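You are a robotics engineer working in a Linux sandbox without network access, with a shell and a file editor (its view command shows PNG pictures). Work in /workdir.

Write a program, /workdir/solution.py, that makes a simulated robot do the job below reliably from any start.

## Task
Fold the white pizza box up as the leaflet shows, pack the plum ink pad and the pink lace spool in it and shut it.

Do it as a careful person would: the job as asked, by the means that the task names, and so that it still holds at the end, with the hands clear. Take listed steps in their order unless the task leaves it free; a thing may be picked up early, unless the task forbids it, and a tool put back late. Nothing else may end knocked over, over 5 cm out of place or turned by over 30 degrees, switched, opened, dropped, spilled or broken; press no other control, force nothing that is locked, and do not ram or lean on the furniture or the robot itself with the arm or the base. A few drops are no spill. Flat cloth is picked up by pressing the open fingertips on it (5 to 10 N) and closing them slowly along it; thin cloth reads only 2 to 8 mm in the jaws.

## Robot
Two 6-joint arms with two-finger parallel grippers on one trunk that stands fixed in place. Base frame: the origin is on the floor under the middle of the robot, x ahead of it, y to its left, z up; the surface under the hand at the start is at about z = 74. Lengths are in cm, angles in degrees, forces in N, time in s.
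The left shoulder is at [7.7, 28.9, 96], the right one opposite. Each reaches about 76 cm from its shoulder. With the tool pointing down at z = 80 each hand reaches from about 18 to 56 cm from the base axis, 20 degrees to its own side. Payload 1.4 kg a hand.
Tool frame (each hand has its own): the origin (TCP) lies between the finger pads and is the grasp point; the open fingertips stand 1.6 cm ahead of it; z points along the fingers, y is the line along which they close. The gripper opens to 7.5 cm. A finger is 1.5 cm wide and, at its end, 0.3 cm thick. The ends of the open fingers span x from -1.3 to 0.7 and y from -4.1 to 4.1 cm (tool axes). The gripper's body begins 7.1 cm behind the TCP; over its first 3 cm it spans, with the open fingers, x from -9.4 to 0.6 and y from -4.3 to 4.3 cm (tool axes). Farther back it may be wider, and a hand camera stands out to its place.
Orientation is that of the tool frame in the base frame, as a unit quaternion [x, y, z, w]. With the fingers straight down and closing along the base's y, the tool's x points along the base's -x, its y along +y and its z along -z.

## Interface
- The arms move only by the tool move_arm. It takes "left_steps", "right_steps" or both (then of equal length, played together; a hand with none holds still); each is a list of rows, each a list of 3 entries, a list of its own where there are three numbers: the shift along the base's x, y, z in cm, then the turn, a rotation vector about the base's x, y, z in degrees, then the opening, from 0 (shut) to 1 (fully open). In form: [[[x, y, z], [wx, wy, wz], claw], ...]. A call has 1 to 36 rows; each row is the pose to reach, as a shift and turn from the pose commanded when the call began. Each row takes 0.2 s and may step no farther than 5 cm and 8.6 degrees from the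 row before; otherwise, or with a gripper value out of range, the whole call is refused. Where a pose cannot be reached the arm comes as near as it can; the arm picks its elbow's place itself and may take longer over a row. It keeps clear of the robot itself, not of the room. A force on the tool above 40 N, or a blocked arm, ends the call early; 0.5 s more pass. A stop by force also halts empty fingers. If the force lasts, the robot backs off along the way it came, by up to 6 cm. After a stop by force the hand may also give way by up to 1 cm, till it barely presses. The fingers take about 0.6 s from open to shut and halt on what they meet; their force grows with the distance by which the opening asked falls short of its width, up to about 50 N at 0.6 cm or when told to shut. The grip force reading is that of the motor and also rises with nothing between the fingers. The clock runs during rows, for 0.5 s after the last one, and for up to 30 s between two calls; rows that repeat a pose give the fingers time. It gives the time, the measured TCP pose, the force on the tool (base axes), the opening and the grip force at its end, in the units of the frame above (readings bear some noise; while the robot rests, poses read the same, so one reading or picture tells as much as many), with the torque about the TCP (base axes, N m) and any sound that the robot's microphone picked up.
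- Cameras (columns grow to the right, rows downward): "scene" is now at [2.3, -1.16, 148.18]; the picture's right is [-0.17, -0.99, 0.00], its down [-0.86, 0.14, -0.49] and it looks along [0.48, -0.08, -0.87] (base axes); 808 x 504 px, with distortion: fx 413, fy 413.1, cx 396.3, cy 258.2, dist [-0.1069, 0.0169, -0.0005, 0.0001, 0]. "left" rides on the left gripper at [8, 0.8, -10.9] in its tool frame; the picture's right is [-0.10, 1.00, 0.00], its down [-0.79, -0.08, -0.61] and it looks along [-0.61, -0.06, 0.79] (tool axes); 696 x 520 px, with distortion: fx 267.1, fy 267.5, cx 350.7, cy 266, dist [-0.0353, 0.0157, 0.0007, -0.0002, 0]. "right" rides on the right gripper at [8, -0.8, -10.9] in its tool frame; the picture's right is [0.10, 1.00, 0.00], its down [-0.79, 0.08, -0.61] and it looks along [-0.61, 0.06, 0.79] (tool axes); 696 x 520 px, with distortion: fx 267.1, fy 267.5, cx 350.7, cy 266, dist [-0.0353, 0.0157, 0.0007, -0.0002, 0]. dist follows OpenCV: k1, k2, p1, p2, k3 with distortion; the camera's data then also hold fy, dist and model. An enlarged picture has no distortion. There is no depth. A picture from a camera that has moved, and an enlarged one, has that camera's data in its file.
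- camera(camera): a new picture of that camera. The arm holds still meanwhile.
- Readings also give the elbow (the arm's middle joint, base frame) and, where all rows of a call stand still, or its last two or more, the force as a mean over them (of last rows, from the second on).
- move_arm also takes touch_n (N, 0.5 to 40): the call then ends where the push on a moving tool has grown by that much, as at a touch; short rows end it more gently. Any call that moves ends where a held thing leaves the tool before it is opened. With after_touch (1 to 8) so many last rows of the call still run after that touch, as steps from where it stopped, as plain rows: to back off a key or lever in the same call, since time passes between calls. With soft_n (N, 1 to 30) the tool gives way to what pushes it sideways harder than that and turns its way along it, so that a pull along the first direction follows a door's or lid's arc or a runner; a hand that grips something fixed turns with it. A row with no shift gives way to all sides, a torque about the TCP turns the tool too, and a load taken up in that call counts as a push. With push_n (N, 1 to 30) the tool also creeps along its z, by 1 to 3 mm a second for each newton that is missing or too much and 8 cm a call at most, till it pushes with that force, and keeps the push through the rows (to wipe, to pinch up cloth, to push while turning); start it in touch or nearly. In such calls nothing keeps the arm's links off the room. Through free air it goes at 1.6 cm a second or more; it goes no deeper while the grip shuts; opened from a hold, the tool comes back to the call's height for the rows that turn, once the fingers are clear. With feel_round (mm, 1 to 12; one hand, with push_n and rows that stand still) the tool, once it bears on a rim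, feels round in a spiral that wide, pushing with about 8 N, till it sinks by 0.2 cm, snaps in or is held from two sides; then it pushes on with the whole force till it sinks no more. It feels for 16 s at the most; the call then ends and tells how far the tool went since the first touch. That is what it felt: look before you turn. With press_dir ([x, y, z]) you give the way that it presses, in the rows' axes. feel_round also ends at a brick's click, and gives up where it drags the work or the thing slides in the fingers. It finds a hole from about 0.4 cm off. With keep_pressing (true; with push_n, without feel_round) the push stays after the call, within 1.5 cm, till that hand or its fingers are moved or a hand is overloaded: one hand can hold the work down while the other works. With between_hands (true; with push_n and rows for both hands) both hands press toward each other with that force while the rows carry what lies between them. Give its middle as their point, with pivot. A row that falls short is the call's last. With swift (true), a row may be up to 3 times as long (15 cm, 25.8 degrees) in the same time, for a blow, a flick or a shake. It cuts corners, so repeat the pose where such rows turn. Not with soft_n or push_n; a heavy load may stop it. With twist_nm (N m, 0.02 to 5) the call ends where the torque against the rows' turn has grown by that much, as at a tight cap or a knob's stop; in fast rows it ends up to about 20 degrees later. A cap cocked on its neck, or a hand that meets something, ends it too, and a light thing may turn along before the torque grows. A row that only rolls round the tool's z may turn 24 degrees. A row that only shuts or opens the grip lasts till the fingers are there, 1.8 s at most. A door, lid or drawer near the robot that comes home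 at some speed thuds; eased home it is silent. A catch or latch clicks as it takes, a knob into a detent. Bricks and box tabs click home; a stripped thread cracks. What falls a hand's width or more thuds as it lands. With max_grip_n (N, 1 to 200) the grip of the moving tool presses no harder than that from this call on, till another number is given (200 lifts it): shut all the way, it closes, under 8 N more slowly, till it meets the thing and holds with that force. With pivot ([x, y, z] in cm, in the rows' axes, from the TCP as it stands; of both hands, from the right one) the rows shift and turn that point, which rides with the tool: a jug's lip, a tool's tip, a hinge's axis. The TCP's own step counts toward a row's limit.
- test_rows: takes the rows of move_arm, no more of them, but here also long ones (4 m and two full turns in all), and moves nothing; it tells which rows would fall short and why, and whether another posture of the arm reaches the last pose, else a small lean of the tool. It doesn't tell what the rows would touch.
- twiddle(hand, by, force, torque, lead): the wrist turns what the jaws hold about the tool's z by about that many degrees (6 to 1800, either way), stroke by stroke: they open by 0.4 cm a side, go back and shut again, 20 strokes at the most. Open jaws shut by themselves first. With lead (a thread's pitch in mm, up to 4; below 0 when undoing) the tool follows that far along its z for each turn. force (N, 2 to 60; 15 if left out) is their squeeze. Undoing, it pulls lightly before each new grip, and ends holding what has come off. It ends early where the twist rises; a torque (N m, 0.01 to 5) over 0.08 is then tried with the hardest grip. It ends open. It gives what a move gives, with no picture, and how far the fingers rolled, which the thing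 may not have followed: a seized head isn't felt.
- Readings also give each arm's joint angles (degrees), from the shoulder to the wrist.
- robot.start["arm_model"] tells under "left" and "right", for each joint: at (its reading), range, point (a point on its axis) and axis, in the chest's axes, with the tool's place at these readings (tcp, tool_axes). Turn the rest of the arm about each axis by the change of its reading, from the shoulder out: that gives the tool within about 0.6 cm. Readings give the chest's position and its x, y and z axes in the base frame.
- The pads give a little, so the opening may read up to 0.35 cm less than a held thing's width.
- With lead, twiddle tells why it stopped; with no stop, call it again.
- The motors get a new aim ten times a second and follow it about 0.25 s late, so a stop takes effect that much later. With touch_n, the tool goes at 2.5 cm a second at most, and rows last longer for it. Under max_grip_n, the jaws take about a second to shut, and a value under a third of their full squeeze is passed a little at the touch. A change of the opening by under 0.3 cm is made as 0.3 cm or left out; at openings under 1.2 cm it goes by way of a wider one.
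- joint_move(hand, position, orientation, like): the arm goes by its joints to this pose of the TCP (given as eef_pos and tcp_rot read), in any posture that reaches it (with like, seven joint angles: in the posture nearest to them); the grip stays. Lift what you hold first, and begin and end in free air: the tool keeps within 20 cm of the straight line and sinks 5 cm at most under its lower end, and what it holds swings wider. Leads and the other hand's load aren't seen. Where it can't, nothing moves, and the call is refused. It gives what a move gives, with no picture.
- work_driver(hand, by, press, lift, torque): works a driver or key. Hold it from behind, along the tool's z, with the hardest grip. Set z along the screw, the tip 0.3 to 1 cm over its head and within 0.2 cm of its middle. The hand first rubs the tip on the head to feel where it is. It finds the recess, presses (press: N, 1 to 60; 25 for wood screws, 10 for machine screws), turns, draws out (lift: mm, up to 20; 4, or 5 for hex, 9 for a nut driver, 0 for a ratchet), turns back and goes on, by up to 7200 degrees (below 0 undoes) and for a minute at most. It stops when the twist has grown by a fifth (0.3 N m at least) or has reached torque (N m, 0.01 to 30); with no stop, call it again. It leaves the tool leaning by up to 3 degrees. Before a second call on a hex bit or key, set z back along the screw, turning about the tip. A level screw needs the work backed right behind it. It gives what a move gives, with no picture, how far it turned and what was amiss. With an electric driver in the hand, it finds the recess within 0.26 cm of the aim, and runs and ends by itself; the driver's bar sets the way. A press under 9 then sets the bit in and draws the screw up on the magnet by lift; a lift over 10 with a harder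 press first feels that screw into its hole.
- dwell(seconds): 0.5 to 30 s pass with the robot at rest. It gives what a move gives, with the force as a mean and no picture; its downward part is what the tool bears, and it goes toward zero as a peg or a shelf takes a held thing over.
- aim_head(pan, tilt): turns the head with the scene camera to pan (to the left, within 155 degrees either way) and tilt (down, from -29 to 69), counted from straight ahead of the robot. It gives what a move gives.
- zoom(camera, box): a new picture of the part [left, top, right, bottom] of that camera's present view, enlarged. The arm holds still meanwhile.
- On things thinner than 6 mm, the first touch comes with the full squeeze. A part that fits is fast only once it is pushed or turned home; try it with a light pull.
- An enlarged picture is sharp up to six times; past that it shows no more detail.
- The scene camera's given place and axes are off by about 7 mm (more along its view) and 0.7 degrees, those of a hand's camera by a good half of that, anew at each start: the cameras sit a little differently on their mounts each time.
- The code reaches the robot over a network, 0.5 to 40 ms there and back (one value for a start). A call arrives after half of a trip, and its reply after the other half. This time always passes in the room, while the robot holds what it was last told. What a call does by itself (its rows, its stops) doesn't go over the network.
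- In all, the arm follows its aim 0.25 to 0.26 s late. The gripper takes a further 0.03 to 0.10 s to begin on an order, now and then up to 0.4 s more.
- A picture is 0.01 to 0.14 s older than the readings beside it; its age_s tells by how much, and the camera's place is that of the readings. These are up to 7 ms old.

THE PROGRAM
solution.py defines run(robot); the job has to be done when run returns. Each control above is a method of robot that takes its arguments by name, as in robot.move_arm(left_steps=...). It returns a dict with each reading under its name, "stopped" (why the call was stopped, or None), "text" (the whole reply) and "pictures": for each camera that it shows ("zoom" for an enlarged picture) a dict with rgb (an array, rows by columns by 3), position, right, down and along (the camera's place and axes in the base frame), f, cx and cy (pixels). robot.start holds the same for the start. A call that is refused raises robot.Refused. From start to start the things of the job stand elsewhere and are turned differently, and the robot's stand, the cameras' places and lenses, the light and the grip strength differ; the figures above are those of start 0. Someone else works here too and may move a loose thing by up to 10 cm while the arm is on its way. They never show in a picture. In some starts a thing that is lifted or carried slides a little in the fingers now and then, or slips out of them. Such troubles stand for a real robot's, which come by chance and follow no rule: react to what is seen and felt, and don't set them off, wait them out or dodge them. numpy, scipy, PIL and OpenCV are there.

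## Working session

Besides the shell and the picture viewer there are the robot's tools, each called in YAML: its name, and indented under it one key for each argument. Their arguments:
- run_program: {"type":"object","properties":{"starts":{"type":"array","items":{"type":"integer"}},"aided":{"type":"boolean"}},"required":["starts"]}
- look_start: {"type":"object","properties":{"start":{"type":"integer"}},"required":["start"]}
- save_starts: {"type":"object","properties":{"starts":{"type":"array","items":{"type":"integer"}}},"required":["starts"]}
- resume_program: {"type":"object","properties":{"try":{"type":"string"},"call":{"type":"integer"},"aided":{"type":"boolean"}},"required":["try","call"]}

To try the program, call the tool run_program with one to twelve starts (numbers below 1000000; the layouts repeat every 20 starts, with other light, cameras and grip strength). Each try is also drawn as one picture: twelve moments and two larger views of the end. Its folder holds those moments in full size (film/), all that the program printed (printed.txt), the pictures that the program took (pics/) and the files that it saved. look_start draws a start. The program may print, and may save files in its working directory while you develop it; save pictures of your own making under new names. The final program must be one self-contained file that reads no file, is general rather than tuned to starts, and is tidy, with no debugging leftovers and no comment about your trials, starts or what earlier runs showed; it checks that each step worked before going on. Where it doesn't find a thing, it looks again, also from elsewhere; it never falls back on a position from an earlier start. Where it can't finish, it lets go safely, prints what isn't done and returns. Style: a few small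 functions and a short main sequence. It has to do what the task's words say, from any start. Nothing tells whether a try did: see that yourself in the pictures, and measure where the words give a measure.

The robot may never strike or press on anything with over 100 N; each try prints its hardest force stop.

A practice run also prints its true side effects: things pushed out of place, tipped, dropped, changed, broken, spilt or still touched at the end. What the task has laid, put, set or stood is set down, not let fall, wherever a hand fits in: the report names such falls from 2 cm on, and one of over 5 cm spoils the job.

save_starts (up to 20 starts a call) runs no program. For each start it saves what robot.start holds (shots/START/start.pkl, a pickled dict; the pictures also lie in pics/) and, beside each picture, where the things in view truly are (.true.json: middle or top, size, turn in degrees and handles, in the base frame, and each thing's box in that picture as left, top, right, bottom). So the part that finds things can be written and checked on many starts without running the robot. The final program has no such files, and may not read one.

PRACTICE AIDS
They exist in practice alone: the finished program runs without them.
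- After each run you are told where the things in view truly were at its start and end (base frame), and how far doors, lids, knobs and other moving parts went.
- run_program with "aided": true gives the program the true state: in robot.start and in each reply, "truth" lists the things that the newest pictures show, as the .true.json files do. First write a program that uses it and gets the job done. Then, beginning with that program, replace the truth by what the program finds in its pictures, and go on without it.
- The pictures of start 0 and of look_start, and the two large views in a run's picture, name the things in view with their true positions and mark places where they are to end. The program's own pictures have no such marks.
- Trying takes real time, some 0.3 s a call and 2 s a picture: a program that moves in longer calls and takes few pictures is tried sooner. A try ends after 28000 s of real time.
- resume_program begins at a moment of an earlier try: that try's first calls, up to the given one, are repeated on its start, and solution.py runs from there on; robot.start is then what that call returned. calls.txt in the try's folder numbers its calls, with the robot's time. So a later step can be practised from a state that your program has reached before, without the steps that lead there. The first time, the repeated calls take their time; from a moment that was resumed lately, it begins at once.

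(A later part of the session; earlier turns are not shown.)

```bash
cd /workdir && cat src/e_folding.py
```

```text
# ---------------------------------------------------------------- the tray

def hold_down(cell, hand, u, v, lean, force, tilt=0, azimuth=90):
    """Pins the blank to the table with the shut fingers."""
    R, depth = attitude(azimuth * SIGN[hand], lean, tilt), 0.1
    cell.go(hand, cell.swing(hand, cell.way((u, v, 9), R)))
    cell.make_sure()
    cell.go(hand, [cell.way((u, v, w), R) for w in (1.2, 0.6, CARD - depth, CARD - depth)])
    for _ in range(4):
        cell.hold = Hold(hand, cell.way((u, v, CARD - depth), R, force=force))
        cell.go(hand, [cell.hold.way], cm=0.4)
        lack = cell.feel(hand, TIP)[1][2] - force[2]
        if abs(lack) < 2.5:
            break
        depth += np.clip(lack / 30, -0.25, 0.25)


def let_go(cell):
    hand, way = cell.hold
    lifted = [way._replace(p=way.p + w * UP, force=np.zeros(3)) for w in (0.1, 1, 9)]
    cell.go(hand, lifted[:2], cm=0.5)
    cell.hold = None
    cell.go(hand, lifted[2:])
    cell.park(hand)


def stop_holding(cell):
    cell.park(OTHER[cell.hold.hand])
    let_go(cell)


def lift_edge(cell, hand, hinge, outward, edge, azimuth, lean, pushes, top):
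    """Presses a finger's pad against a cut edge, which lies so far out from a crease and so high, and swings it up."""
    R, finger = facing(azimuth, lean, 5, outward)
    length, flat = math.hypot(*edge), edge[1] < 1

    def at(angle, out=0.1, up=0.0, push=0.0, down=0.0):
        c, n = cs(angle + math.degrees(math.atan2(edge[1], edge[0])))
        along, across = c * outward + n * UP, c * UP - n * outward
        bending = np.interp(angle, (0, 13, 40), (0, 29, 41)) / length if push else 0
        point = hinge + (length + out) * along + (up - edge[1] + 0.5 * (not flat)) * UP
        return cell.way(point, R, 6, finger, bending * across - push * along - flat * down * UP)

    cell.go(hand, cell.swing(hand, at(0, 0.9, 8)) + [at(0, 0.9, 1)])
    if flat:
        cell.touch(hand, at(0, 0.9))
    cell.go(hand, [at(0, 0.9, 0.5), at(0, 0.8, 0.2), at(0, 0.7, down=4)], cm=0.6)
    cell.go(hand, [at(0, push=newton, down=4) for newton in np.linspace(1, pushes[0], 7)], cm=1)
    cell.go(hand, [at(top * share, push=np.interp(share, (0, 1), pushes)) for share in np.linspace(0, 1, 19) ** 1.3], cm=2)
    cell.wait(3)
    holder, pin = cell.hold
    cell.move({hand: [at(top, 0, push=pushes[1] / 2), at(top, 0), at(top - 15, 0.5), at(top - 25, 2.5, 1), at(top - 25, 2.5, 7)],
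               holder: [pin._replace(force=share * pin.force) for share in (0.9, 0.7, 0.4)]}, cm=2)


def side_hand(s):
    return "left" if s > 0 else "right"


def crease_side(cell, s, attempt):
    """Pins a side and swings the rest of the blank up by its opposite edge, which leaves the side raised a little."""
    hand, (c, n) = side_hand(-s), cs(max(cell.angles[SIDE[-s]], 0))
    hold_down(cell, side_hand(s), 9.7 * s, -4, 36, (-3 * s, 0, -14), tilt=10)
    lift_edge(cell, hand, (8.65 * s, -4, 0), -s * X, (17.3 + 4.8 * c, 4.8 * n), 90 * SIGN[hand], 38, (9.5 + attempt, 8.5 + attempt), 44 + 2 * s)
    stop_holding(cell)
    cell.look(SIDE[-s], **{SIDE[s]: 16})


def beside(cell, s, out, w, opening, push=0.0, tilt=0.0):
    """The inner fingertip of a side's hand, so far out from that side's foot and so high."""
    hand = side_hand(s)
    R, finger = facing(90 * SIGN[hand], 38, tilt, s * X)
    return cell.way((s * (8.9 + out), 0.3 * SIGN[hand], w), R, opening, -finger, (-s * push, 0, 0))


def under_edge(cell, s, angle, out=0.0, up=0.0, push=0.0):
    """The fingertip below a side's edge, as far below as the table lets it at the start."""
    c, n = cs(angle)
    below = min(4.8 * cs(cell.angles[SIDE[s]])[1] - 0.15, 1.6)
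    return beside(cell, s, 4.8 * c + 0.14 * n + 0.3 * below + out, 4.8 * n - below + up, np.interp(angle, (30, 80), (0, 3)), push)


def bend_side(cell, s, attempt):
    """Bends a creased side till a fingertip fits well under it."""
    hand, start, at = side_hand(s), cell.angles[SIDE[s]], partial(under_edge, cell, s)
    hold_down(cell, OTHER[hand], -1.6 * s, 0, 38, (5 * s, 0, -19), tilt=10)
    cell.go(hand, cell.swing(hand, at(start, 0.9, 7)) + [at(start, 0.9, 2.5)])
    cell.go(hand, [at(start, 0.9), at(start, push=3), *(at(angle, push=9.5 + attempt) for angle in np.linspace(start + 4, 62, 8))], cm=1)
    cell.wait(4)
    cell.go(hand, [at(52, push=3), at(38), at(28, 1), at(28, 1, 7)], cm=1)
    stop_holding(cell)
    cell.look(**{SIDE[s]: 50 if s > 0 else 30})


def raise_side(cell, s, attempt):
    """Pushes a side over, well beyond upright, so that it springs back to upright."""
    hand, start, top, at = side_hand(s), cell.angles[SIDE[s]], 153.5 + 2 * attempt, partial(under_edge, cell, s)

    def on_face(angle):
        c, n = np.array(cs(angle - 2)) * (np.interp(angle, (115, 145), (3.2, 3.9)) - 0.15 * attempt)
        return beside(cell, s, c, 0.14 + n, 3, tilt=np.interp(angle, (92, 135), (0, 14)))

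    hold_down(cell, OTHER[hand], -4 * s, 0, 38, (2.5 * s, 0, -19), tilt=10)
    cell.go(hand, cell.swing(hand, beside(cell, s, 5.6, 9, 0)) + [beside(cell, s, 5.6, 2.5, 0)])
    cell.go(hand, [beside(cell, s, 5.5, 0.6, 0), at(start, 0.7), *(at(angle, push=min(1 + (angle - start) / 6, 5)) for angle in np.linspace(start, 90, 9))], cm=1)
    for _ in range(22):    # the arm is too soft to follow the arc blindly
        tip, force = cell.feel(hand, on_face(90).tip)
        u, _, w = (tip - cell.box[0]) @ cell.box[1]
        angle = math.degrees(math.atan2(w - 0.14, s * u - 8.9)) + 2
        if angle > top - 1.5 or np.linalg.norm(force) > 21:
            break
        force = cell.box[1] @ (force @ cell.box[1][:, 0], 0, min(force[2], 0))
        cell.go(hand, [on_face(min(angle + np.interp(angle, (125, 140), (12, 5)), top))._replace(force=force)], cm=0.6)
    cell.wait(8)
    cell.go(hand, [on_face(angle) for angle in np.linspace(top - 12, 90, 5)] + [at(84, 0.8, 0.7), at(84, 0.8, 6)], cm=1.5)
    stop_holding(cell)
    cell.look(**{SIDE[s]: 92, ear_name(s, "left"): -30, ear_name(s, "right"): -30})
    if cell.angles[SIDE[s]] < 66:    # the finger has passed over it, so it may lie lower than it looks
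        cell.angles[SIDE[s]] = 14


def ear_name(s, hand):
    return f"{SIDE[s]} {'front' if hand == 'left' else 'back'} ear"


def fold_ear(cell, s, hand, attempt):
    """Grips an ear from above and twists it in."""
    t, wall, now = SIGN[hand], cell.angles[SIDE[s]], cell.angles[ear_name(s, hand)]
    start, top = max(now, 0 if s > 0 else 22), 153 + attempt
    reach, aside = cs(now - start)    # an ear that stands out backward is drawn in by the closing fingers

    def at(angle, opening=0.0, up=0.0, loose=0.0):
        along, across = (np.array([-s * n, t * c, 0]) for c, n in (cs(angle), cs(angle + 90)))
        azimuth = math.degrees(math.atan2(along[1], along[0]))
        R, out = (attitude(azimuth, 20), 5.1 - 0.5 * loose) if s > 0 else (attitude(azimuth + 180), 3.6 - loose * max(4.6 - 5 * reach, 1.3))
        side = cell.box[0] + cell.box[1] @ (8.65 * s, 7.58 * t, 0), cell.box[1] @ turn(-s * (1.5 + loose * (wall - 91.5)) * Y)
        return way_in(side, (2.4 + up) * UP + out * along + loose * 3 * aside * across, R, opening)

    hold_down(cell, OTHER[hand], 0, -16.5 * t, 30, (0, 0, -8))
    cell.go(hand, cell.swing(hand, at(start, 7, 6, 1)) + [at(start, 7, 0, 1)])
    cell.go(hand, [at(start, 2 + 5 * share, 0, share) for share in (0.9, 0.75, 0.6, 0.4, 0.2, 0, 0)], max_grip_n=200)
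    cell.go(hand, [at(start)] * 2, max_grip_n=20)
    cell.go(hand, [at(angle) for angle in np.linspace(start, top, 19)], deg=8)
    cell.wait(6)
    cell.go(hand, [at(angle) for angle in np.linspace(top, 93, 8)] + [at(93, 2.5)] * 4 + [at(93, 2.5, 6)], deg=8)
    stop_holding(cell)
    cell.look(SIDE[s], **{ear_name(s, hand): 91})


def before_front(cell, v, w, opening, tilt, side, force=(0, 0), u=-1, lean=17):
    """The left hand across the front wall, with its outer (1) or inner (-1) fingertip at v, w."""
    R, outer = facing(180, lean, tilt, Y)
    return cell.way((u, v, w), R, opening, side * outer, (0, *force))


def outside_front(front, r):
    """The point (v, w) on the front wall's outside that lies r from its foot."""
    c, n = cs(front)
    return 7.9 + r * c + CARD / 2 * n, CARD / 2 + r * n - CARD / 2 * c


def lift_front(cell, attempt):
    hold_down(cell, "right", 0, -4.5, 38, (0, 4, -16))
    lift_edge(cell, "left", (0, 13.2, 0), Y, (4.75, 0), 180, 25, (14.5 + attempt, 9 + attempt), 46 + 2 * attempt)
    stop_holding(cell)
    cell.look(inner=20)


def raise_front(cell, attempt):
    """Slides a finger under the lifted edge and on under the front wall, and stands that up."""
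    def at(v, w, tilt=62, force=(0, 0)):
        return before_front(cell, v, w, 6, tilt, 1, force, lean=12)

    def rising(front, share=1.0):
        r, moment = np.interp(front, (8, 35), (6.0, 4.1)), np.interp(front, (0, 13, 40, 90), (0, 25, 35, 40))
        force = share * moment / r * np.array(cs(front + 90 + np.interp(front, (25, 45), (25, 5))))
        return at(*outside_front(front, r), np.interp(front, (25, 80), (62, 45)), force)

    hold_down(cell, "right", -0.5, -1, 36, (0, 5, -17), -24, 140)
    cell.go("left", cell.swing("left", at(20, 8)) + [at(20, 1.7)])
    cell.go("left", [at(20, 0.1, force=(0, -1 - attempt)), at(17, 0.1, force=(-1, -1 - attempt)), at(14.1, 0.1, force=(-2, 0))], cm=1)
    cell.go("left", [rising(front) for front in np.linspace(5, 92, 18)], cm=1)
    cell.wait(7)
    cell.go("left", [rising(80, 0.4), rising(60, 0), rising(40, 0), at(17, 6, 55), at(21, 11, 45)], cm=1.2)
    stop_holding(cell)
    cell.look("inner", front=48)


def roll_front(cell, attempt):
    """One finger backs the front wall, the other sweeps the inner wall over and down, and the palm presses its tabs home."""
    def at(v, w, opening, tilt, force=(0, 0), u=-4.5, part=HEEL):
        R, outer = facing(180, np.interp(tilt, (10, 50), (-25, -5)), tilt, Y)
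        return cell.way((u, v, w), R, opening, outer, (0, *force), part)

    def press(inward, *stops):
        cell.go("left", [at(8.04, w, opening, 0, (-inward, -down), 6.3, PALM) for w, opening, down in stops for _ in range(4)], cm=0.6)

    sweep = ((3.3, 4.7, 62, (-10, -4)), (3.3, 4.5, 45, (-8, -7)), (3.3, 4.1, 30, (-7, -8)), (3.3, 3.7, 15, (-7, -8)),
             (3.2, 3.4, 0, (-7, -8)), (2.7, 3.3, 0, (-7, -8)), (2.2, 3.0, 0, (-7, -8)))
    hold_down(cell, "right", -1.5, -3.5, 36, (0, 4, -15), -24, 140)
    cell.go("left", cell.swing("left", at(22, 8, 4, 56)) + [at(20, 2.2, 4, 62)], max_grip_n=200)
    cell.go("left", [at(15.5, 2.2, 4, 62, (-1, 0)), at(12, 2.9, 4.4, 62, (-4, 0)), at(9.5, 3.3, 4.7, 62, (-6, -1))], cm=0.8)
    for _ in range(4):    # till its creases have softened, the wall shoves the ears in and jams on them
        cell.go("left", [at(8.04, *stop) for stop in sweep for _ in range(2)], cm=0.8, deg=5)
        if cell.miss("left", at(8.04, *sweep[-1])) < 1.4:
            break
        cell.wait(3)
        cell.go("left", [at(8.6, *stop[:3], (-2, 0)) for stop in sweep[-2::-1]], cm=1.2)
    else:
        raise Stopped("the inner wall does not go over")
    press(6, (5.3, 3, 12), (5.15, 2.6, 19), (5.3, 2.6, 5))
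    press(1, (5.3, 2.6, 4))
    let_go(cell)
    for narrowest, hardest in ((0.85, 24), (0.85, 28), (0.8, 31), (0.95, 33), (0.8, 36)):
        with suppress(Stopped):    # a stop by force only ends this press
            press(1, (5.4, 2.2, 1), (5.5, 1.6, 0), (5.5, narrowest, 0), (5.5, narrowest, 0))
            press(1, (5.3, narrowest, 9), (5.15, narrowest, 16), (5.05, narrowest, hardest), (5.05, narrowest, hardest), (5.1, 1.8, hardest))
            if cell.clicks:
                press(1, (5.05, 1.8, 27), (5.05, 1.8, 27), (5.3, 1.8, 6))
        if cell.clicks:
            break
    cell.go("left", [at(8.4, *stop) for stop in ((2.1, 2, 0), (2.2, 3.5, 3), (2.4, 5, 6), (2.8, 6, 10), (4.5, 6, 20), (7, 6, 25), (12, 6, 25))], cm=1.5)
    cell.park("left")
    cell.angles.update(top=85, inner=95, far=90, near=90)
    cell.look(front=90)


def drag(cell, place):
    """Slides the blank over the table under two fingertips, which trail behind the wrists."""
    start = place_of(cell.box)
    x, _, yaw = (start + place) / 2
    spots = {hand: (np.clip(39 - x + v * cs(yaw)[1], -6, 6), v) for hand, v in (("left", 5.5), ("right", -15.5))}

    def spot(hand, place):
        return np.array([*place[:2], 0]) + turn(place[2] * UP) @ (*spots[hand], 0)

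    def at(hand, share, w, pull=0.0, push=0.0):
        shift = spot(hand, place) - spot(hand, start)
        ahead = shift / max(np.linalg.norm(shift), 1.0)
        R = turn(13 * np.cross(UP, ahead)) @ attitude(115 * SIGN[hand], 16)
        return way_in(WORLD, spot(hand, start + share * (place - start)) + w * UP, R, force=pull * ahead - push * UP)

    shortest, longest = sorted(np.linalg.norm(spot(hand, place) - spot(hand, start)) for hand in HANDS)
    if shortest < 0.4 * longest:    # it does not turn about a fingertip that stands still, so this is only the first half of a detour
        place = (start + place) / 2 + [0, 4 if start[1] < 5 else -4, 0]
    cell.move({hand: cell.swing(hand, at(hand, 0, 9)) for hand in HANDS})
    cell.make_sure()
    cell.move({hand: [at(hand, 0, 1)] for hand in HANDS})
    for hand in HANDS:
        cell.touch(hand, at(hand, 0, CARD))
    cell.move({hand: [at(hand, share, CARD, 6.5, 9) for share in (*np.linspace(0, 1, 11), 1)] + [at(hand, 1, CARD, 0, 4)]
               for hand in HANDS}, cm=1.2)
    cell.move({hand: [at(hand, 1, w) for w in (1, 9)] for hand in HANDS})
    cell.park(*HANDS)
    cell.box = box_at(*place)
    cell.look()


# ---------------------------------------------------------------- the lid

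def on_wall(cell, opening=0.0, up=0.0, box=None):
    """The left hand astride the front wall or, till that is locked, astride the near side."""
    if not cell.clicks:
        R = turn((cell.angles["near"] - 90) * Y)
        return way_in(box or cell.box, (2.6 + up) * R[:, 2] - 8.65 * X, R @ attitude(90, 10), opening)
    depth = 1.3 if len(cell.items) == 2 else 2.4    # clear of what is packed
    return way_in(box or cell.box, (-1, 7.56, depth + up), attitude(180, 10), opening)


def pinch_wall(cell):
    if not cell.pinch:
        cell.go("left", cell.swing("left", on_wall(cell, 4, 8)))
        cell.make_sure()
        cell.go("left", [on_wall(cell, 4)] + [on_wall(cell)] * 5, max_grip_n=200)
        if cell.clicks:
            cell.check_grip("left", "front wall", 0.95, 0.55)
    cell.pinch = on_wall(cell)
    cell.go("left", [cell.pinch])


def release_wall(cell):
    if cell.pinch:
        loose, cell.pinch = cell.pinch._replace(opening=3), None
        cell.go("left", [loose] * 3 + [loose._replace(p=loose.p + 8 * UP)])
        cell.park("left")
        cell.look()


def carry(cell, place):
    """Takes the box to a place by one of its walls, or drags it there till the near side stands."""
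    if cell.angles["near"] < 75:
        return drag(cell, place)
    pinch_wall(cell)
    cell.go("left", [on_wall(cell, box=box_at(*stop)) for stop in np.linspace(place_of(cell.box), place, 6)[1:]], cm=1.5, deg=4)
    cell.box = box_at(*place)
    cell.pinch = on_wall(cell)
    if not cell.clicks or cell.look("back", "lid") > 1.5:
        release_wall(cell)


def behind(cell, v, w, tilt, opening=0.0, force=(0, 0), side=1):
    """The right hand lying flat behind the box, with its lower fingertip at v, w."""
    R, lower = facing(180, 12, tilt, -Y)
    return cell.way((0, v, w), R, opening, side * lower, (0, *force))


def outside_lid(back, lid, r, out):
    """The point (v, w) that lies r along the lid and out beyond its middle layer, and the lid's normal."""
    (cb, nb), (c, n) = cs(back), cs(back + lid)
    return np.array([-7.9 - 4.8 * cb - r * c - out * n, 0.14 + 4.8 * nb + r * n - out * c]), np.array([n, c])


def raise_back(cell, attempt):
    """Tips the tray forward to get the right hand under the lid, and pushes the back wall upright."""
    def tipped(angle):
        R, edge = turn(-angle * X), np.array([0, 8.04, 0])
        return on_wall(cell, box=(cell.box[0] + cell.box[1] @ (edge - R @ edge), cell.box[1] @ R))

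    def on_lid(back, lid, r, tilt=72, out=0.0, push=0.0, slide=0.0):
        point, normal = outside_lid(back, lid, r, 0.3 + out)
        return behind(cell, *point, tilt, force=push * normal + slide * normal[::-1] * [-1, 1])

    end = 16 if cell.angles["flap"] < 20 else 12.5
    pinch_wall(cell)
    cell.go("left", [tipped(angle) for angle in (5, 10, 15)], deg=3)
    cell.go("right", cell.swing("right", behind(cell, -38, 14, 65)) + [behind(cell, -36, 6.5, 72), behind(cell, -27.5, 6.5, 72)])
    cell.move({"left": [tipped(angle) for angle in (12, 8, 4, 0)], "right": [on_lid(12, 12, end), on_lid(15, 15, end)]}, cm=1.5, deg=3)
    cell.go("right", [on_lid(25, 20, end, push=1.5), on_lid(35, 25, end, push=1.5)], cm=2)
    cell.go("right", [on_lid(back, 25, r, push=30 / (r + 4.5), slide=-1) for back, r in ((45, 10), (50, 7), (55, 4))], cm=2)
    cell.go("right", [on_lid(back, 25, 3.5, 65, push=4.5) for back in (64, 73, 82, 91)], cm=1)
    cell.wait(7)
    cell.go("right", [on_lid(back, 20, 3.5, 70) for back in (80, 65, 50)]
            + [on_lid(45, 20, 3.5, 70, 3), behind(cell, -32, 9, 65), cell.way((0, -34, 20), attitude(200, 20))], cm=2)
    cell.park("right")
    cell.look(back=43, lid=3)


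def astride(cell, panel, angles, point, heading, flip, opening):
    """Fingers on both faces of a panel; the point and the fingers' heading are those on the flat blank."""
    R, t = folded({**cell.angles, **angles})[panel]
    along = np.array([*cs(heading), 0])
    return cell.way(R @ (*point, 0) + t, R @ np.column_stack([np.cross(flip * UP, along), flip * UP, along]), opening)


def fold_wing(cell, s, attempt):
    """Grips a wing from the lid's end and twists it in."""
    wing, back, lid = SIDE[s] + " wing", cell.angles["back"], cell.angles["lid"]
    start, r, heading = max(15, cell.angles[wing]), 2.9, 90 + 16 * s
    top = 156 if start < 60 else 160
    rest = 0.66 * (top - 14)

    def at(angle, opening=0.0, out=0.0, loose=0.0, share=1.0):
        now = {"lid": lid + share * (60 - back - lid), wing: angle}
        way = astride(cell, wing, now, (s * (8.2 + r), -24.2) - out * np.array(cs(heading)), heading, s, opening)
        slack = r * (cs(angle)[1] - cs(cell.angles[wing])[1])
        return way._replace(p=way.p - loose * slack * cell.box[1] @ folded(cell.angles)["lid"][0][:, 2])

    pinch_wall(cell)
    cell.go("right", cell.swing("right", at(start, 7, 7, 1, 0)) + [at(start, 7, 0, 1, 0)])
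    cell.go("right", [at(start, 7 * share, 0, share, 0) for share in (1, 0.75, 0.5, 0.25, 0, 0, 0)], max_grip_n=200)
    cell.go("right", [at(start + share * (top - start), share=share) for share in np.linspace(0, 1, 20)], deg=8)
    cell.wait(11)
    cell.go("right", [at(angle) for angle in np.linspace(top, rest, 9)] + [at(rest, 2.5)] * 4 + [at(rest, 2.5, 5.5)], deg=8)
    cell.park("right")
    cell.look("back", "lid", **{wing: 90})


def fold_flap(cell, attempt):
    """Bends the flap just so far that it stays springy: it holds the lid shut by pressing on the front wall."""
    start, top = np.array([cell.angles[name] for name in ("back", "lid", "flap")]), 105 + 5 * attempt
    bent, rest = np.array([40, 0, top]), np.array([start[0], 5, 0.66 * (top - 14)])

    def at(angles, opening=0.0, out=0.0):
        return astride(cell, "flap", dict(zip(("back", "lid", "flap"), angles)), (1, -29.1 - out), 58, 1, opening)

    pinch_wall(cell)
    cell.go("right", cell.swing("right", at(start, 6, 4.5)) + [at(start, 6)] + [at(start)] * 5, max_grip_n=200)
    cell.go("right", [at(angles) for angles in np.linspace(start, bent, 19)], cm=2)
    cell.wait(7)
    cell.go("right", [at(angles) for angles in np.linspace(bent, rest, 9)] + [at(rest, 4)] * 4 + [at(rest, 4, 9)], cm=2)
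    cell.park("right")
    cell.look("back", "lid", flap=60)


def shut(cell, attempt):
    """The right hand swings back wall and lid over; the left backs the tray, then tucks the flap in."""
    def backing(push=0.0, v=8.04, w=4.3, opening=1.0):
        return before_front(cell, v, w, opening, 65, 1, (-push, 0), 0, 12)

    def swinging(lid, push, down, back=90, out=0.0):
        """The upper fingertip on the lid and, where it can reach it, the lower one on the back wall."""
        (cb, nb), (c, n) = cs(back), cs(lid)
        tilt = math.degrees(math.acos(-(0.14 - 0.14 * c + 1.14 * n) / OPEN)) - lid + 90 - back
        lower = np.array([-7.9 - 3.66 * cb - 0.14 * nb, 0.14 + 3.66 * nb - 0.14 * cb])
        hinge, normal = outside_lid(back, lid, 0, 0.3)
        behind_wall = (lower + OPEN * np.array(cs(72)) - hinge) @ normal / normal[0] if tilt > 72 else 0
        return behind(cell, lower[0] - behind_wall - out, lower[1], min(tilt, 72), OPEN, (push, -down))

    def tucking(lid, flap, out=0.0, push=0.0):
        R, t = folded({"back": 90, "lid": lid, "flap": flap})["flap"]
        _, v, w = R @ (0, -np.interp(flap, (60, 107), (30.1, 30.4)), -0.2) + t
        return backing(push, v + out, max(w, 5.5), 0)

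    def give_up(why, lid, **angles):
        cell.move({"left": [backing(v=11, w=9), before_front(cell, 14, 12, 1, 40, 1)],
                   "right": [swinging(lid, 0, 0), swinging(lid / 2, 0, 0), swinging(lid / 2, 0, 0, 50, 1), behind(cell, -32, 6, 72, OPEN)]}, cm=1.5)
        cell.angles.update(back=50, lid=0.7 * lid, **angles)
        raise Stopped(why)

    release_wall(cell)
    back, lid, flap = min(cell.angles["back"], 80), np.clip(cell.angles["lid"], 2, 55), min(cell.angles["flap"], 65)
    cell.go("left", cell.swing("left", before_front(cell, 12, 9, 1, 40, 1, u=0, lean=12)))
    cell.make_sure()
    cell.go("right", cell.swing("right", behind(cell, -34, 12, 60, OPEN)))
    cell.move({"left": [backing(v=10, w=3.5), backing(v=8.2)],
               "right": [behind(cell, -32, 5, 72, OPEN), behind(cell, -25, 2.8, 72, OPEN), swinging(lid, 0, 0, back, 1)]}, cm=2)
    shares = np.linspace(0, 1, 7)
    cell.move({"left": [backing(2.5 * share) for share in shares],
               "right": [swinging(max(lid, 13 * share), 2.5 * share, 1.2 * share, back + share * (90 - back)) for share in shares]})
    cell.go("right", [swinging(angle, 3, 2.5) for angle in np.linspace(max(lid, 18), 56, 9)], cm=0.5, deg=4)
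    if np.linalg.norm(cell.feel("right", TIP)[1]) > 15:
        give_up("a wing has caught on its side wall", 35, **{side + " wing": 80 for side in SIDE.values()})
    ajar = 65 - 3 * min(attempt, 2)
    cell.go("right", [swinging(angle, 3, 2.5) for angle in (ajar / 2 + 28, ajar)], cm=0.5, deg=4)
    cell.move({"left": [backing(2), backing(), backing(v=9, opening=0), backing(v=11, w=6, opening=0), tucking(65, flap, 3.5), tucking(65, flap, 1)],
               "right": [swinging(ajar, 2, 3), swinging(ajar, 0, 3)]}, cm=1.2)
    cell.move({"left": [tucking(65, flap + (107 - flap) * share, push=5 * share) for share in shares],
               "right": [swinging(ajar, 5 * share, 2) for share in shares]})
    lids = (68, 71, 74, 76, 78, 79, 79)
    cell.move({"left": [tucking(angle, 107, push=4) for angle in lids], "right": [swinging(angle + (angle - 65) / 7, 4, 5) for angle in lids]})
    if cell.miss("left", tucking(79, 107)) > 1.5 or np.linalg.norm(cell.feel("right", TIP)[1]) > 19:
        give_up("the flap has caught on the front wall", 62)
    cell.move({"left": [backing(2, 6.9, 5.6, 0), backing(0, 7.6, 5.8, 0), backing(0, 10, 6.5, 0), before_front(cell, 14, 12, 1, 40, 1)],
               "right": [swinging(81, 1, 5), swinging(81, -1, 6), swinging(81, 0, 6)]}, cm=1.5)
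    cell.go("right", [swinging(angle, 1, down) for angle, down in ((83, 7), (86, 8), (89, 10), (92, 12), (92, 14))], cm=0.5, deg=4)
    cell.wait(8)
    cell.go("right", [behind(cell, -8.2, 3.8, 8, OPEN, (0, -8)), behind(cell, -8.5, 4.2, 8, OPEN), behind(cell, -9.3, 5, 8, OPEN),
                      behind(cell, -22, 16, 30, OPEN)], cm=1)
    cell.park(*HANDS)
    cell.wait(5)
    cell.look(back=88, lid=94, flap=85)
    if cell.angles["back"] < 70:    # it has sprung open, and was looked for too far from where it is
        cell.look(back=52, lid=54, flap=55)
```

```bash
cd /workdir && cat src/a_geometry.py src/c_cell.py
```

```text
"""Folds a flat pizza box blank, packs an ink pad and a lace spool in it and shuts it.

Lengths are in cm, angles in degrees, forces in N. The box frame has its origin under the middle
of the box's floor, u away from the robot, v toward the front wall (the robot's left) and w up.
"""
import copy
import math
import re
from collections import Counter, namedtuple
from contextlib import suppress
from functools import partial

import cv2
import numpy as np
from scipy.ndimage import map_coordinates
from scipy.optimize import least_squares, minimize
from scipy.spatial.distance import cdist
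from scipy.spatial.transform import Rotation

TABLE = 74.0
CARD = 0.28
X, Y, UP = np.eye(3)


class Unfinished(Exception):
    """A step of the job cannot be done."""


# ---------------------------------------------------------------- geometry

def cs(angle):
    return math.cos(math.radians(angle)), math.sin(math.radians(angle))


def unit(vector):
    return np.asarray(vector, float) / np.linalg.norm(vector)


def turn(vector):
    """Rotation matrix of a rotation vector in degrees."""
    return cv2.Rodrigues(np.radians(np.asarray(vector, float)))[0]


def turn_of(R):
    skew = np.array([R[2, 1] - R[1, 2], R[0, 2] - R[2, 0], R[1, 0] - R[0, 1]]) / 2
    sine = math.hypot(*skew)
    return skew * math.degrees(math.atan2(sine, (np.trace(R) - 1) / 2)) / max(sine, 1e-12)


def box_at(x, y, yaw):
    """The box frame of a box that lies at this place on the table."""
    return np.array([x, y, TABLE]), turn(yaw * UP)


def place_of(box):
    return np.array([box[0][0], box[0][1], math.degrees(math.atan2(box[1][1, 0], box[1][0, 0]))])


def cut_pattern():
    """The blank's panels: name -> (parent, point on the crease, crease axis, outline lying flat)."""
    def mirrored(half):
        return half + [(-u, v) for u, v in half[::-1]]

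    panels = {
        "floor": (None, (0, 0), X, mirrored([(8.65, -7.9), (8.65, 7.9)])),
        "front": ("floor", (0, 7.9), X, mirrored([(8.75, 7.9), (8.75, 12.72)])),
        "top": ("front", (0, 12.72), X, mirrored([(8.38, 12.72), (8.35, 13.4)])),
        "inner": ("top", (0, 13.4), X, mirrored([(8.35, 13.4), (8.08, 17.95), (6.5, 17.95), (6.3, 18.25),
                                                 (3.2, 18.25), (3.0, 17.95)])),
        "back": ("floor", (0, -7.9), -X, mirrored([(8.65, -12.7), (8.65, -7.9)])),
        "lid": ("back", (0, -12.7), -X, mirrored([(8.22, -27.47), (8.22, -12.7)])),
        "flap": ("lid", (0, -27.5), -X, mirrored([(6.55, -31.38), (7.7, -27.5)])),
    }
    wall = [(8.65, -7.58), (13.45, -7.58), (13.45, 7.58), (8.65, 7.58)]
    front_ear = [(8.95, 7.58), (13.25, 7.58), (13.25, 11.6), (12.3, 13.53), (8.95, 13.53)]
    back_ear = [(8.95, -13.03), (12.27, -13.03), (13.25, -11.1), (13.25, -7.58), (8.95, -7.58)]
    wing = [(8.22, -26.62), (12.15, -25.2), (12.15, -17.6), (11.0, -15.4), (9.8, -14.0), (8.9, -13.4), (8.22, -13.3)]
    for s, side in SIDE.items():
        for name, parent, point, axis, outline in (
                (side, "floor", (s * 8.65, 0), -s * Y, wall),
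                (side + " front ear", side, (0, 7.58), X, front_ear),
                (side + " back ear", side, (0, -7.58), -X, back_ear),
                (side + " wing", "lid", (s * 8.2, 0), -s * Y, wing)):
            panels[name] = (parent, point, axis, [(s * u, v) for u, v in outline][::s])
    return panels


SIDE = {1: "far", -1: "near"}
PANELS = cut_pattern()


def folded(angles):
    """Rotation and shift that take each flat panel to its place in the box frame."""
    placed = {None: (np.eye(3), CARD / 2 * UP)}
    for name, (parent, point, axis, _) in PANELS.items():
        R, p = turn(axis * angles.get(name, 0.0)), np.array([*point, 0.0])
        placed[name] = (placed[parent][0] @ R, placed[parent][0] @ (p - R @ p) + placed[parent][1])
    del placed[None]
    return placed


def corners(box, angles):
    points = [np.array(PANELS[name][3]) @ R[:, :2].T + t for name, (R, t) in folded(angles).items()]
    return np.vstack(points) @ box[1].T + box[0]


# ---------------------------------------------------------------- the arms

HANDS = ("left", "right")
SIGN = {"left": 1, "right": -1}
OTHER = {"left": "right", "right": "left"}
DOWN = np.diag([-1.0, 1.0, -1.0])
LIMITS = np.array([[-148, 173], [-88, 118], [22, 169], [-88, 88], [2, 178], [-118, 118]], float)
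WRIST_TO_TCP = np.array([4.4, 0.0, 16.63])
TIP = np.array([0.62, 0.0, 1.52])                    # a fingertip's corner on the camera's side
HEEL = np.array([-1.0, 0.0, 1.52])                   # its other corner
PALM = np.array([-9.4, 0.0, -6.0])                   # the edge of the plate that the fingers stand on
SERVO = np.array([330, 345, 360, 14, 12, 10])        # N m / rad; this give shows in the readings
FLEX = np.array([1600, 2100, 1100, 105, 115, 100])   # N m / rad; this give does not
OPEN = 7.5

# Spheres (frame, x, y, z, radius); the frames are the tool's, the wrist's and the forearm's.
ARM_SPHERES = np.array([
    [0, -8.9, 3.2, -8.8, 0.5], [0, -8.9, -3.2, -8.8, 0.5], [0, -1.1, 3.2, -7.5, 0.7], [0, -1.1, -3.2, -7.5, 0.7],
    [0, -4.5, 1.8, -14.1, 1.7], [0, -4.5, -1.8, -14.1, 1.7], [0, 8.0, 0.0, -11.6, 1.8], [1, 7.7, 1.6, -1.2, 1.9],
    [1, 0.0, 0.3, 1.1, 3.7], [1, 6.6, -0.1, -0.1, 3.3], [2, 1.2, 1.9, 0.7, 3.1], [2, 1.0, -0.2, -0.8, 4.7],
    [2, -5.3, 0.6, 0.1, 4.3], [2, -15.3, -2.7, -1.2, 3.6]])
FINGER_SPHERES = np.array([
    [0, 0.0, 0.6, 1.1, 0.6], [0, -2.8, 1.0, -2.3, 0.8], [0, -0.2, 2.4, -4.6, 0.6], [0, -9.2, 2.1, -5.9, 0.6], [0, -5.5, 2.3, -4.3, 0.6]])
TRUNK_CORNER = np.array([16.2, 85.5])                # x and z of the trunk's front top edge

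Links = namedtuple("Links", "p R frames points axes")


def links(hand, q):
    """Forward kinematics."""
    s = SIGN[hand]
    foot, base = np.array([6, 30 * s, 96.0]), turn(-s * q[0] * UP)
    fore, pitch = base @ turn((q[1] + q[2] - 90) * Y), base @ turn((q[1] + q[2] + q[3] - 180) * Y)
    shoulder = foot + 2 * base[:, 0]
    elbow = shoulder + base @ turn(q[1] * Y) @ [0, 0, 26.4]
    knuckle = elbow + fore @ [24.5, 0, 6.0]
    wrist = knuckle - 7.4 * pitch[:, 2]
    yawed = pitch @ turn(s * (q[4] - 90) * X)
    R = yawed @ turn(s * q[5] * UP) @ DOWN
    p = wrist + R @ WRIST_TO_TCP
    return Links(p, R, ((p, R), (wrist, pitch), (knuckle, fore)), (foot, shoulder, elbow, knuckle, wrist, wrist),
                 (-s * UP, base[:, 1], base[:, 1], base[:, 1], s * pitch[:, 0], s * yawed[:, 2]))


def joints(hand, p, R):
    """Inverse kinematics; beyond its reach the arm is stretched out."""
    s = SIGN[hand]
    w = p - R @ WRIST_TO_TCP - [6, 30 * s, 96]
    heading = math.degrees(math.atan2(w[1], w[0]))
    M = turn(-heading * UP) @ R @ DOWN
    pitch = math.atan2(M[0, 2], M[2, 2])
    r, z = math.hypot(w[0], w[1]) - 2 + 7.4 * math.sin(pitch), w[2] + 7.4 * math.cos(pitch)
    upper, lower = 26.4, math.hypot(24.5, 6)
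    d = min(max(math.hypot(r, z), 2.0), upper + lower - 1e-6)
    shoulder = math.atan2(r, z) - math.acos((upper**2 + d**2 - lower**2) / (2 * upper * d))
    elbow = math.pi - math.acos((upper**2 + lower**2 - d**2) / (2 * upper * lower)) + math.atan2(6, 24.5)
    return np.degrees([-s * math.radians(heading), shoulder, elbow, pitch + math.pi - shoulder - elbow,
                       math.pi / 2 - s * math.asin(np.clip(M[1, 2], -1, 1)), s * math.atan2(M[1, 0], M[1, 1])])


def within_limits(q):
    """How far each joint is from its nearer end."""
    return np.minimum(q - LIMITS[:, 0], LIMITS[:, 1] - q)


def torques(hand, q, tip, force):
    """Joint torques that press the tool's point tip on something with this force."""
    arm = links(hand, q)
    return np.cross(arm.axes, arm.p + arm.R @ tip - np.array(arm.points)) @ force / 100


def spheres(hand, postures, opening):
    """Centres and radii of the spheres that make up the arm, in all these postures."""
    table = np.vstack([ARM_SPHERES, *((FINGER_SPHERES + [0, 0, opening / 2, 0, 0]) * [1, 1, side, 1, 1] for side in (1, -1))])
    arms = [links(hand, q) for q in postures]
    p, R = (np.array([[frame[part] for frame in arm.frames] for arm in arms])[:, table[:, 0].astype(int)] for part in (0, 1))
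    return (p + (R @ table[:, 1:4, None])[..., 0]).reshape(-1, 3), np.tile(table[:, 4], len(postures))


def gap_between(a, b):
    return (cdist(a[0], b[0]) - a[1][:, None] - b[1]).min()


def attitude(azimuth, lean=0.0, tilt=0.0):
    """Tool pointing down with its camera toward azimuth, leaning that way and tilted sideways."""
    return turn(azimuth * UP) @ turn(tilt * X) @ turn(lean * Y) @ np.diag([1.0, -1.0, -1.0])


def facing(azimuth, lean, tilt, toward):
    """Attitude with the gripper's body tilted toward a direction, and the finger on that side."""
    finger = int(np.sign(attitude(azimuth)[:, 1] @ toward))
    return attitude(azimuth, lean, finger * tilt), finger


class ArmModel:
    """Where the tool and its camera truly are, for a pose as the motors read it.

    The parameters are the foot's shift (3) and lean (2), the joints' offsets (6) and sag (4)
    and the camera's shift (3) and turn (3) on its mount.
    """
    MEAN = np.r_[np.zeros(4), -1.2, np.zeros(6), 0.25, 0.55, 0.9, -0.5, np.zeros(6)]
    SPREAD = np.r_[2, 2, 2, 0.7, 0.9, 2, 2, 2, 4, 3, 3, 0.15, 0.2, 0.2, 0.3, 0.35, 0.35, 0.35, 0.4, 0.4, 0.4]

    def __init__(self, hand):
        self.hand, self.x = hand, self.MEAN.copy()

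    def tool(self, q, x=None):
        x = self.x if x is None else x
        wrist = -cs(q[1] + q[2] + q[3] - 180)[1]
        elbow = 0.7 * cs(q[1] + q[2] - 104)[0] + 0.3 * wrist
        sag = x[11:15] * [cs(q[1])[1] + elbow, elbow, wrist, cs(q[4] - 90)[1]]
        arm = links(self.hand, q + x[5:11] + np.r_[0, sag, 0])
        foot, lean = np.array([6, 30 * SIGN[self.hand], 92.0]), turn([x[3], x[4], 0])
        return foot + x[:3] + lean @ (arm.p - foot), lean @ arm.R

    def order(self, way):
        """The pose to command so that the tool truly gets to this way point and presses as asked."""
        p, R = way.p, way.R
        for _ in range(3):
            got_p, got_R = self.tool(joints(self.hand, p, R))
            p, R = p + way.p - got_p, way.R @ got_R.T @ R
        q = joints(self.hand, p, R)
        give = np.degrees(torques(self.hand, q, way.tip, way.force) * (1 / SERVO + 1 / FLEX)) if way.force.any() else 0
        return links(self.hand, q + give)[:2]

    def mounted(self, cam, read, tool, x):
        p, R = read[1].T @ (cam.p - read[0]) + x[15:18], turn(x[18:]) @ read[1].T @ cam.R
        return cam.at(tool[0] + tool[1] @ p, tool[1] @ R)

    def camera(self, cam, read):
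        return self.mounted(cam, read, self.tool(joints(self.hand, *read)), self.x)

    def learn(self, fingertips, views):
        """Fits the model to sights of the hand's own fingertips and of the flat blank."""
        def residuals(z):
            x = self.MEAN + z * self.SPREAD
            out = [z]
            for cam, read, points, pixels in fingertips:
                out.append((self.mounted(cam, read, (np.zeros(3), np.eye(3)), x).pixels(points) - pixels).ravel() / 0.5)
            for cam, read, q, seen, centre, weight in views:
                now = self.mounted(cam, read, self.tool(q, x), x)
                R = now.R @ seen.R.T
                out.append(weight @ np.r_[now.p - centre - R @ (seen.p - centre), turn_of(R)])
            return np.concatenate(out)

        result = least_squares(residuals, (self.x - self.MEAN) / self.SPREAD, loss="soft_l1", f_scale=2.5, max_nfev=8)
        self.x = self.MEAN + result.x * self.SPREAD
        return result.fun[len(self.x):]


# ---------------------------------------------------------------- the robot and what it knows

Way = namedtuple("Way", "p R opening tip force")
Hold = namedtuple("Hold", "hand way")
WORLD = box_at(0, 0, 0)
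SWING_SHARES = (0, 0.06, 0.12, 0.2, 0.3, 0.42)
ROOMY_PLACES = np.array([[40.0, 6.0, 0.0], [40.0, 14.0, -16.0]])


class Stopped(Exception):
    """A move did not end as planned; the step has to be begun anew."""


def way_in(frame, point, R, opening=0.0, finger=0, force=(0, 0, 0), part=TIP):
    """A way point: a finger's tip (0: the middle between both) at this point, pressing with this force."""
    tip, R = part + finger * opening / 2 * Y, frame[1] @ R
    return Way(frame[0] + frame[1] @ point - R @ tip, R, opening, tip, frame[1] @ force)


def in_step(ways):
    """Pairs up the hands' way points; a hand that has run out of them stays at its last."""
    count = max(map(len, ways.values()))
    return [{hand: own[min(i, len(own) - 1)] for hand, own in ways.items()} for i in range(count)]


def parked(hand):
    return way_in(WORLD, (30, 42 * SIGN[hand], 22), attitude(140 * SIGN[hand]), OPEN)


class Cell:
    def __init__(self, robot):
        self.robot, self.reply = robot, robot.start
        self.model = {hand: ArmModel(hand) for hand in HANDS}
        self.aim = {hand: self.read(hand) for hand in HANDS}
        self.opening, self.unsure = dict.fromkeys(HANDS, OPEN), set(HANDS)
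        self.box, self.angles = box_at(*ROOMY_PLACES[0]), dict.fromkeys(PANELS, 0.0)
        self.eye, self.obstacles, self.distances, self.table_edge = None, np.zeros(GRID.shape[:2], np.uint8), None, 0.0
        self.white, self.bare, self.items, self.clicks = 1.0, None, {}, 0
        self.hold = self.pinch = self.in_hand = None

    def call(self, control, **arguments):
        try:
            self.reply = {**self.reply, **getattr(self.robot, control)(**arguments)}
        except self.robot.Refused as why:
            raise Stopped(why) from why
        self.clicks += self.reply["text"].count("click")
        return self.reply

    def wait(self, seconds):
        self.call("dwell", seconds=seconds)

    def read(self, hand):
        return np.array(self.reply[hand + "_eef_pos"], float), Rotation.from_quat(self.reply[hand + "_tcp_rot"]).as_matrix()

    def width(self, hand):
        return self.reply[hand + "_width"]

    def check_grip(self, hand, what, width, tolerance=0.8):
        if abs(self.width(hand) - width) > tolerance:
            raise Stopped(f"the {what} is not in the fingers")

    def feel(self, hand, tip):
        """Where this point of the tool truly is and the force that it exerts, from the joints' give."""
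        q = joints(hand, *self.read(hand))
        give = joints(hand, *self.aim[hand]) - q
        p, R = self.model[hand].tool(q - give * SERVO / FLEX)
        weight = np.array([1, 1, 1, 7, 7, 7])
        return p + R @ tip, np.linalg.lstsq(torques(hand, q, tip, np.eye(3)) * weight[:, None], weight * SERVO * np.radians(give), rcond=None)[0]

    def miss(self, hand, way):
        """How far the fingertip is from this way point."""
        return math.dist(self.feel(hand, way.tip)[0], way.p + way.R @ way.tip)

    def way(self, *arguments, **options):
        return way_in(self.box, *arguments, **options)

    def in_reach(self, hand, way):
        """The way point, changed as far as the joints' ends call for."""
        model = self.model[hand]
        q = np.clip(joints(hand, *model.order(way)), LIMITS[:, 0] + 4, LIMITS[:, 1] - 4)
        return Way(*model.tool(q), *way[2:])

    def swing(self, hand, way):
        """Way points that take the hand to this one by an even turn of its joints."""
        model = self.model[hand]
        start, end = joints(hand, *self.aim[hand]), joints(hand, *model.order(way))
        stops = np.linspace(start, end, int(abs(end - start).max() / 7) + 2)[1:-1]
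        return [Way(*model.tool(q), way.opening, TIP, np.zeros(3)) for q in stops] + [way]

    def move(self, ways, cm=3.0, deg=7.5, **options):
        """Takes each hand through its way points, at most cm and deg a row."""
        goals = [{hand: (*self.model[hand].order(way), way.opening) for hand, way in stage.items()} for stage in in_step(ways)]
        for _ in range(12):
            rows = self.rows_through(goals, cm, deg)
            goals = self.play(rows[:36], options) + rows[36:]
            if not goals:
                return
        raise Stopped("the move does not come to an end")

    def rows_through(self, goals, cm, deg):
        rows, last = [], dict(self.aim)
        for goal in goals:
            legs = {hand: (p - last[hand][0], turn_of(R @ last[hand][1].T)) for hand, (p, R, _) in goal.items()}
            count = max(1, *(math.ceil(max(np.linalg.norm(shift) / cm, np.linalg.norm(spin) / deg) - 1e-3) for shift, spin in legs.values()))
            rows += [{hand: (last[hand][0] + shift * i / count, turn(spin * i / count) @ last[hand][1], goal[hand][2])
                      for hand, (shift, spin) in legs.items()} for i in range(1, count + 1)]
            last.update(goal)
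        return rows

    def play(self, rows, options):
        """One call of move_arm. Returns the rows that are left if it ended because card slid out of the jaws."""
        steps = {hand + "_steps": [[(row[hand][0] - self.aim[hand][0]).tolist(), turn_of(row[hand][1] @ self.aim[hand][1].T).tolist(),
                                    min(row[hand][2] / OPEN, 1.0)] for row in rows] for hand in rows[0]}
        reply = self.call("move_arm", **steps, **options)
        short = re.search(r"out of reach.*?row (\d+).*", reply["text"])
        for row in rows[:int(short[1]) - 1] if short else rows:
            self.aim.update({hand: goal[:2] for hand, goal in row.items()})
        self.opening.update({hand: goal[2] for hand, goal in rows[-1].items()})
        meant = {hand: (*self.aim[hand], self.opening[hand]) for hand in HANDS}
        if reply["stopped"]:
            self.aim = {hand: self.read(hand) for hand in HANDS}
        if reply["stopped"] or short:
            self.unsure = set(HANDS)
        if reply["stopped"] and "left the tool" in reply["stopped"]:
            row = re.search(r"row (\d+)", reply["stopped"])
            return [{**meant, **rest} for rest in rows[min(int(row[1]) if row else 36, len(rows)) - 1:]]
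        if reply["stopped"] or short:
            raise Stopped(reply["stopped"] or short[0])
        return []

    def go(self, hand, ways, **options):
        self.move({hand: ways}, **options)

    def park(self, *hands):
        """Takes the hands aside. After a stop only a move by the joints makes the commanded pose known again."""
        self.move({hand: self.swing(hand, parked(hand)) for hand in hands}, cm=4.5, deg=8.4)
        for hand in sorted(self.unsure & set(hands)):
            p, R = self.aim[hand]
            with suppress(Stopped):
                self.call("joint_move", hand=hand, position=p.tolist(), orientation=Rotation.from_matrix(R).as_quat().tolist())
                self.unsure.remove(hand)

    def touch(self, hand, way):
        """Lowers the fingertip on to the surface at this way point and corrects the arm's height by it."""
        in_air = np.clip(self.feel(hand, way.tip)[1][2], -4, 0)
        for depth in np.arange(0, 1.7, 0.2):
            self.go(hand, [way._replace(p=way.p - depth * UP)] * 2, cm=0.4)
            tip, force = self.feel(hand, way.tip)
            if force[2] < in_air - 6:
                self.model[hand].x[2] -= tip[2] - (way.p + way.R @ way.tip)[2]
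                return
        raise Stopped("nothing under the fingertip")

    def picture(self, around, half=120):
        """An enlarged picture of these points from the head."""
        pixels = self.eye.pixels(around)
        size = np.array(self.eye.image.shape[1::-1])
        half = min(max(half, *((np.ptp(pixels, axis=0) / 2 + 18) * [1, 1.6])), 300) * np.array([1, 1 / 1.6])
        middle = np.clip((pixels.min(0) + pixels.max(0)) / 2, half, size - half)
        reply = self.call("zoom", camera="scene", box=[int(edge) for edge in (*(middle - half), *(middle + half))])
        return Camera(reply["pictures"]["zoom"]).at(self.eye.p, self.eye.R)

    def hidden(self, cam):
        return hidden_by_robot(cam, [links(hand, joints(hand, *self.read(hand))) for hand in HANDS])

    def evidence(self, cam):
        return card_evidence(cam, self.hidden(cam), self.white)

    def look(self, *free, **expected):
        """Measures the box's place and the named creases anew; returns how far the box has moved."""
        before, place, angles = corners(self.box, {})[:4], place_of(self.box), {**self.angles, **expected}
        for tries in range(4):
            lost = tries == 1 and fit < 0.9
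            cam = self.picture(corners(box_at(*place), angles), 220 if lost else 120)
            rows, columns = np.array([(20, 90), (20, 170), (80, 90), (80, 170)]).T
            lift = cv2.getPerspectiveTransform(np.float32([columns, rows]).T.copy(), np.float32(cam.pixels(GRID[rows, columns])))
            faces, backdrop = self.evidence(cam), cv2.warpPerspective(self.obstacles, lift, cam.image.shape[1::-1])
            if lost:
                place, angles = search_box(cam, faces, backdrop, place_of(self.box), {**self.angles, **expected}), {**self.angles, **expected}
            found, bent, fit = fit_box(cam, faces, backdrop, place, angles, [*free, *expected])
            settled, place, angles = math.dist(found[:2], place[:2]) < 2 and not lost, found, {**angles, **bent}
            if settled and fit > 0.8:
                self.box, self.angles = box_at(*place), angles
                return np.linalg.norm(corners(self.box, {})[:4] - before, axis=1).max()
        raise Stopped("the box does not look as it should")

    def make_sure(self):
        """Ends the step if the box is no longer where the hands are heading."""
        if self.look() > 1.5:
            raise Stopped("the box has been moved")

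    def clearance(self, points, berth=0.0):
        """How far each point is from the leaflet, which leans back, and from the items with this berth round them."""
        height = points[:, 2] - TABLE
        cells = (points[:, :2] - 0.45 * height[:, None] * [1, 0] - GRID[0, 0, :2]) / CELL
        gaps = [0.9 * map_coordinates(self.distances, cells.T, order=1, mode="nearest")]
        for item, place in self.items.values():
            beside = abs((points - [*place[:2], TABLE]) @ turn(place[2] * UP))[:, :2] - item.rim.max(0)[:2]
            gaps.append(np.maximum(beside.max(1) - berth, height - item.height - 3 * berth))
        return np.min(gaps, axis=0)


class Rehearsal(Cell):
    """Takes down the poses of a step without moving, to judge where the box should lie for it."""

    def __init__(self, cell, act, berth=0.0, refusals=""):
        self.__dict__.update(cell.__dict__, angles=dict(cell.angles), stages=[{}], latest={}, swung=[], shapes=[], berth=berth)
        self.caution = {limit: 1.5 * refusals.count(words) for limit, words in (("trunk", "body"), ("arms", "other arm"), ("joints", "joint"))}
        self.look()
        act(self)

    def call(self, control, **arguments):
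        return self.reply

    def swing(self, hand, way):
        self.swung.append(way)
        return [way]

    def move(self, ways, **options):
        stages = in_step(ways)
        self.latest = stages[-1]
        for stage in stages:
            known = self.stages[-1]
            change = max(np.linalg.norm(way.p - known[hand].p) / 3 + np.linalg.norm(way.R - known[hand].R) / 0.5
                         + np.linalg.norm(way.force - known[hand].force) / 8 if hand in known else 9 for hand, way in stage.items())
            if change > (0.3 if stage is stages[-1] else 1):
                self.stages.append({**known, **stage})

    def park(self, *hands):
        self.swung += [way for hand, way in self.stages[-1].items() if hand in hands]
        self.stages.append({hand: way for hand, way in self.stages[-1].items() if hand not in hands})

    def check_grip(self, *expected):
        pass

    def touch(self, hand, way):
        self.go(hand, [way])

    def feel(self, hand, tip):
        way = self.latest[hand]
        return way.p + way.R @ tip, way.force

    def look(self, *free, **expected):
        self.angles.update(expected)
        self.shapes.append(skin_of(WORLD, self.angles) - WORLD[0])
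        return 0.0

    def margins(self, place):
        """The room (about in cm) that the step has with the box at this place, by what limits it."""
        box = box_at(*place)
        R = box[1] @ self.box[1].T
        shape = np.vstack(self.shapes) @ box[1].T + box[0]
        found = {"table": [place[0] - 5.5 - self.table_edge + 1], "things": [self.clearance(shape, self.berth).min()],
                 "joints": [], "trunk": [], "arms": [9]}
        solids = {}
        for stage in self.stages:
            for hand, way in stage.items():
                if id(way) not in solids:
                    there = way._replace(p=box[0] + R @ (way.p - self.box[0]), R=R @ way.R, force=R @ way.force)
                    solids[id(way)] = self.judge(hand, there, any(way is other for other in self.swung), found)
            if len(stage) == 2:
                found["arms"] += [gap_between(*pair) - 0.7 for pair in zip(*(solids[id(way)] for way in stage.values()))]
        return {limit: min(values) - self.caution.get(limit, 0) for limit, values in found.items()}

    def judge(self, hand, way, swung, found):
        """Notes the room that the arm has at a way point and on its swing there. Returns its spheres, as told and as they truly are."""
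        told, true, rest = (joints(hand, *pose) for pose in (self.model[hand].order(way), way[:2], parked(hand)[:2]))
        found["table"].append(2 + (way.p[0] - self.table_edge - 1) * np.clip(-way.force[2] / 8, 0, 1))
        found["joints"].append((within_limits(told) / [3, 3, 7, 3, 3, 3]).min() - math.dist(links(hand, true).p, way.p))
        told, true = (spheres(hand, [q + share * (rest - q) for share in (SWING_SHARES if swung else (0,))], way.opening) for q in (told, true))
        for centres, radii in (told, true):
            beyond = centres[:, ::2] - TRUNK_CORNER
            found["trunk"].append((np.hypot(*np.maximum(beyond, 0).T) + np.minimum(beyond.max(1), 0) - radii).min() - 1.1)
        found["things"].append((self.clearance(true[0], 1) - true[1]).min())
        return told, true

    def best_place(self):
        """Where the box lies now if there is room enough, else the nearest place with more of it."""
        here = place_of(self.box)

        def crowding(place):
            room = np.array(list(self.margins(place).values()))
            detour = np.linalg.norm((place - np.array([here, ROOMY_PLACES[0]])) * [1, 1, 0.3], axis=1).sum()
            return np.log(np.exp(-2 * room).sum() + 0.4) / 2 + 0.008 * detour + (place[2] / 45) ** 4

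        if min(self.margins(here).values()) > 0.9:
            return here
        start = min(here, *ROOMY_PLACES, key=crowding)
        simplex = np.vstack([start, start + np.diag([4, -5, 10])])
        best = minimize(crowding, start, method="Nelder-Mead", options=dict(initial_simplex=simplex, maxfev=70, xatol=0.4, fatol=0.01))
        return best.x if best.fun < crowding(here) - 0.1 else here
```

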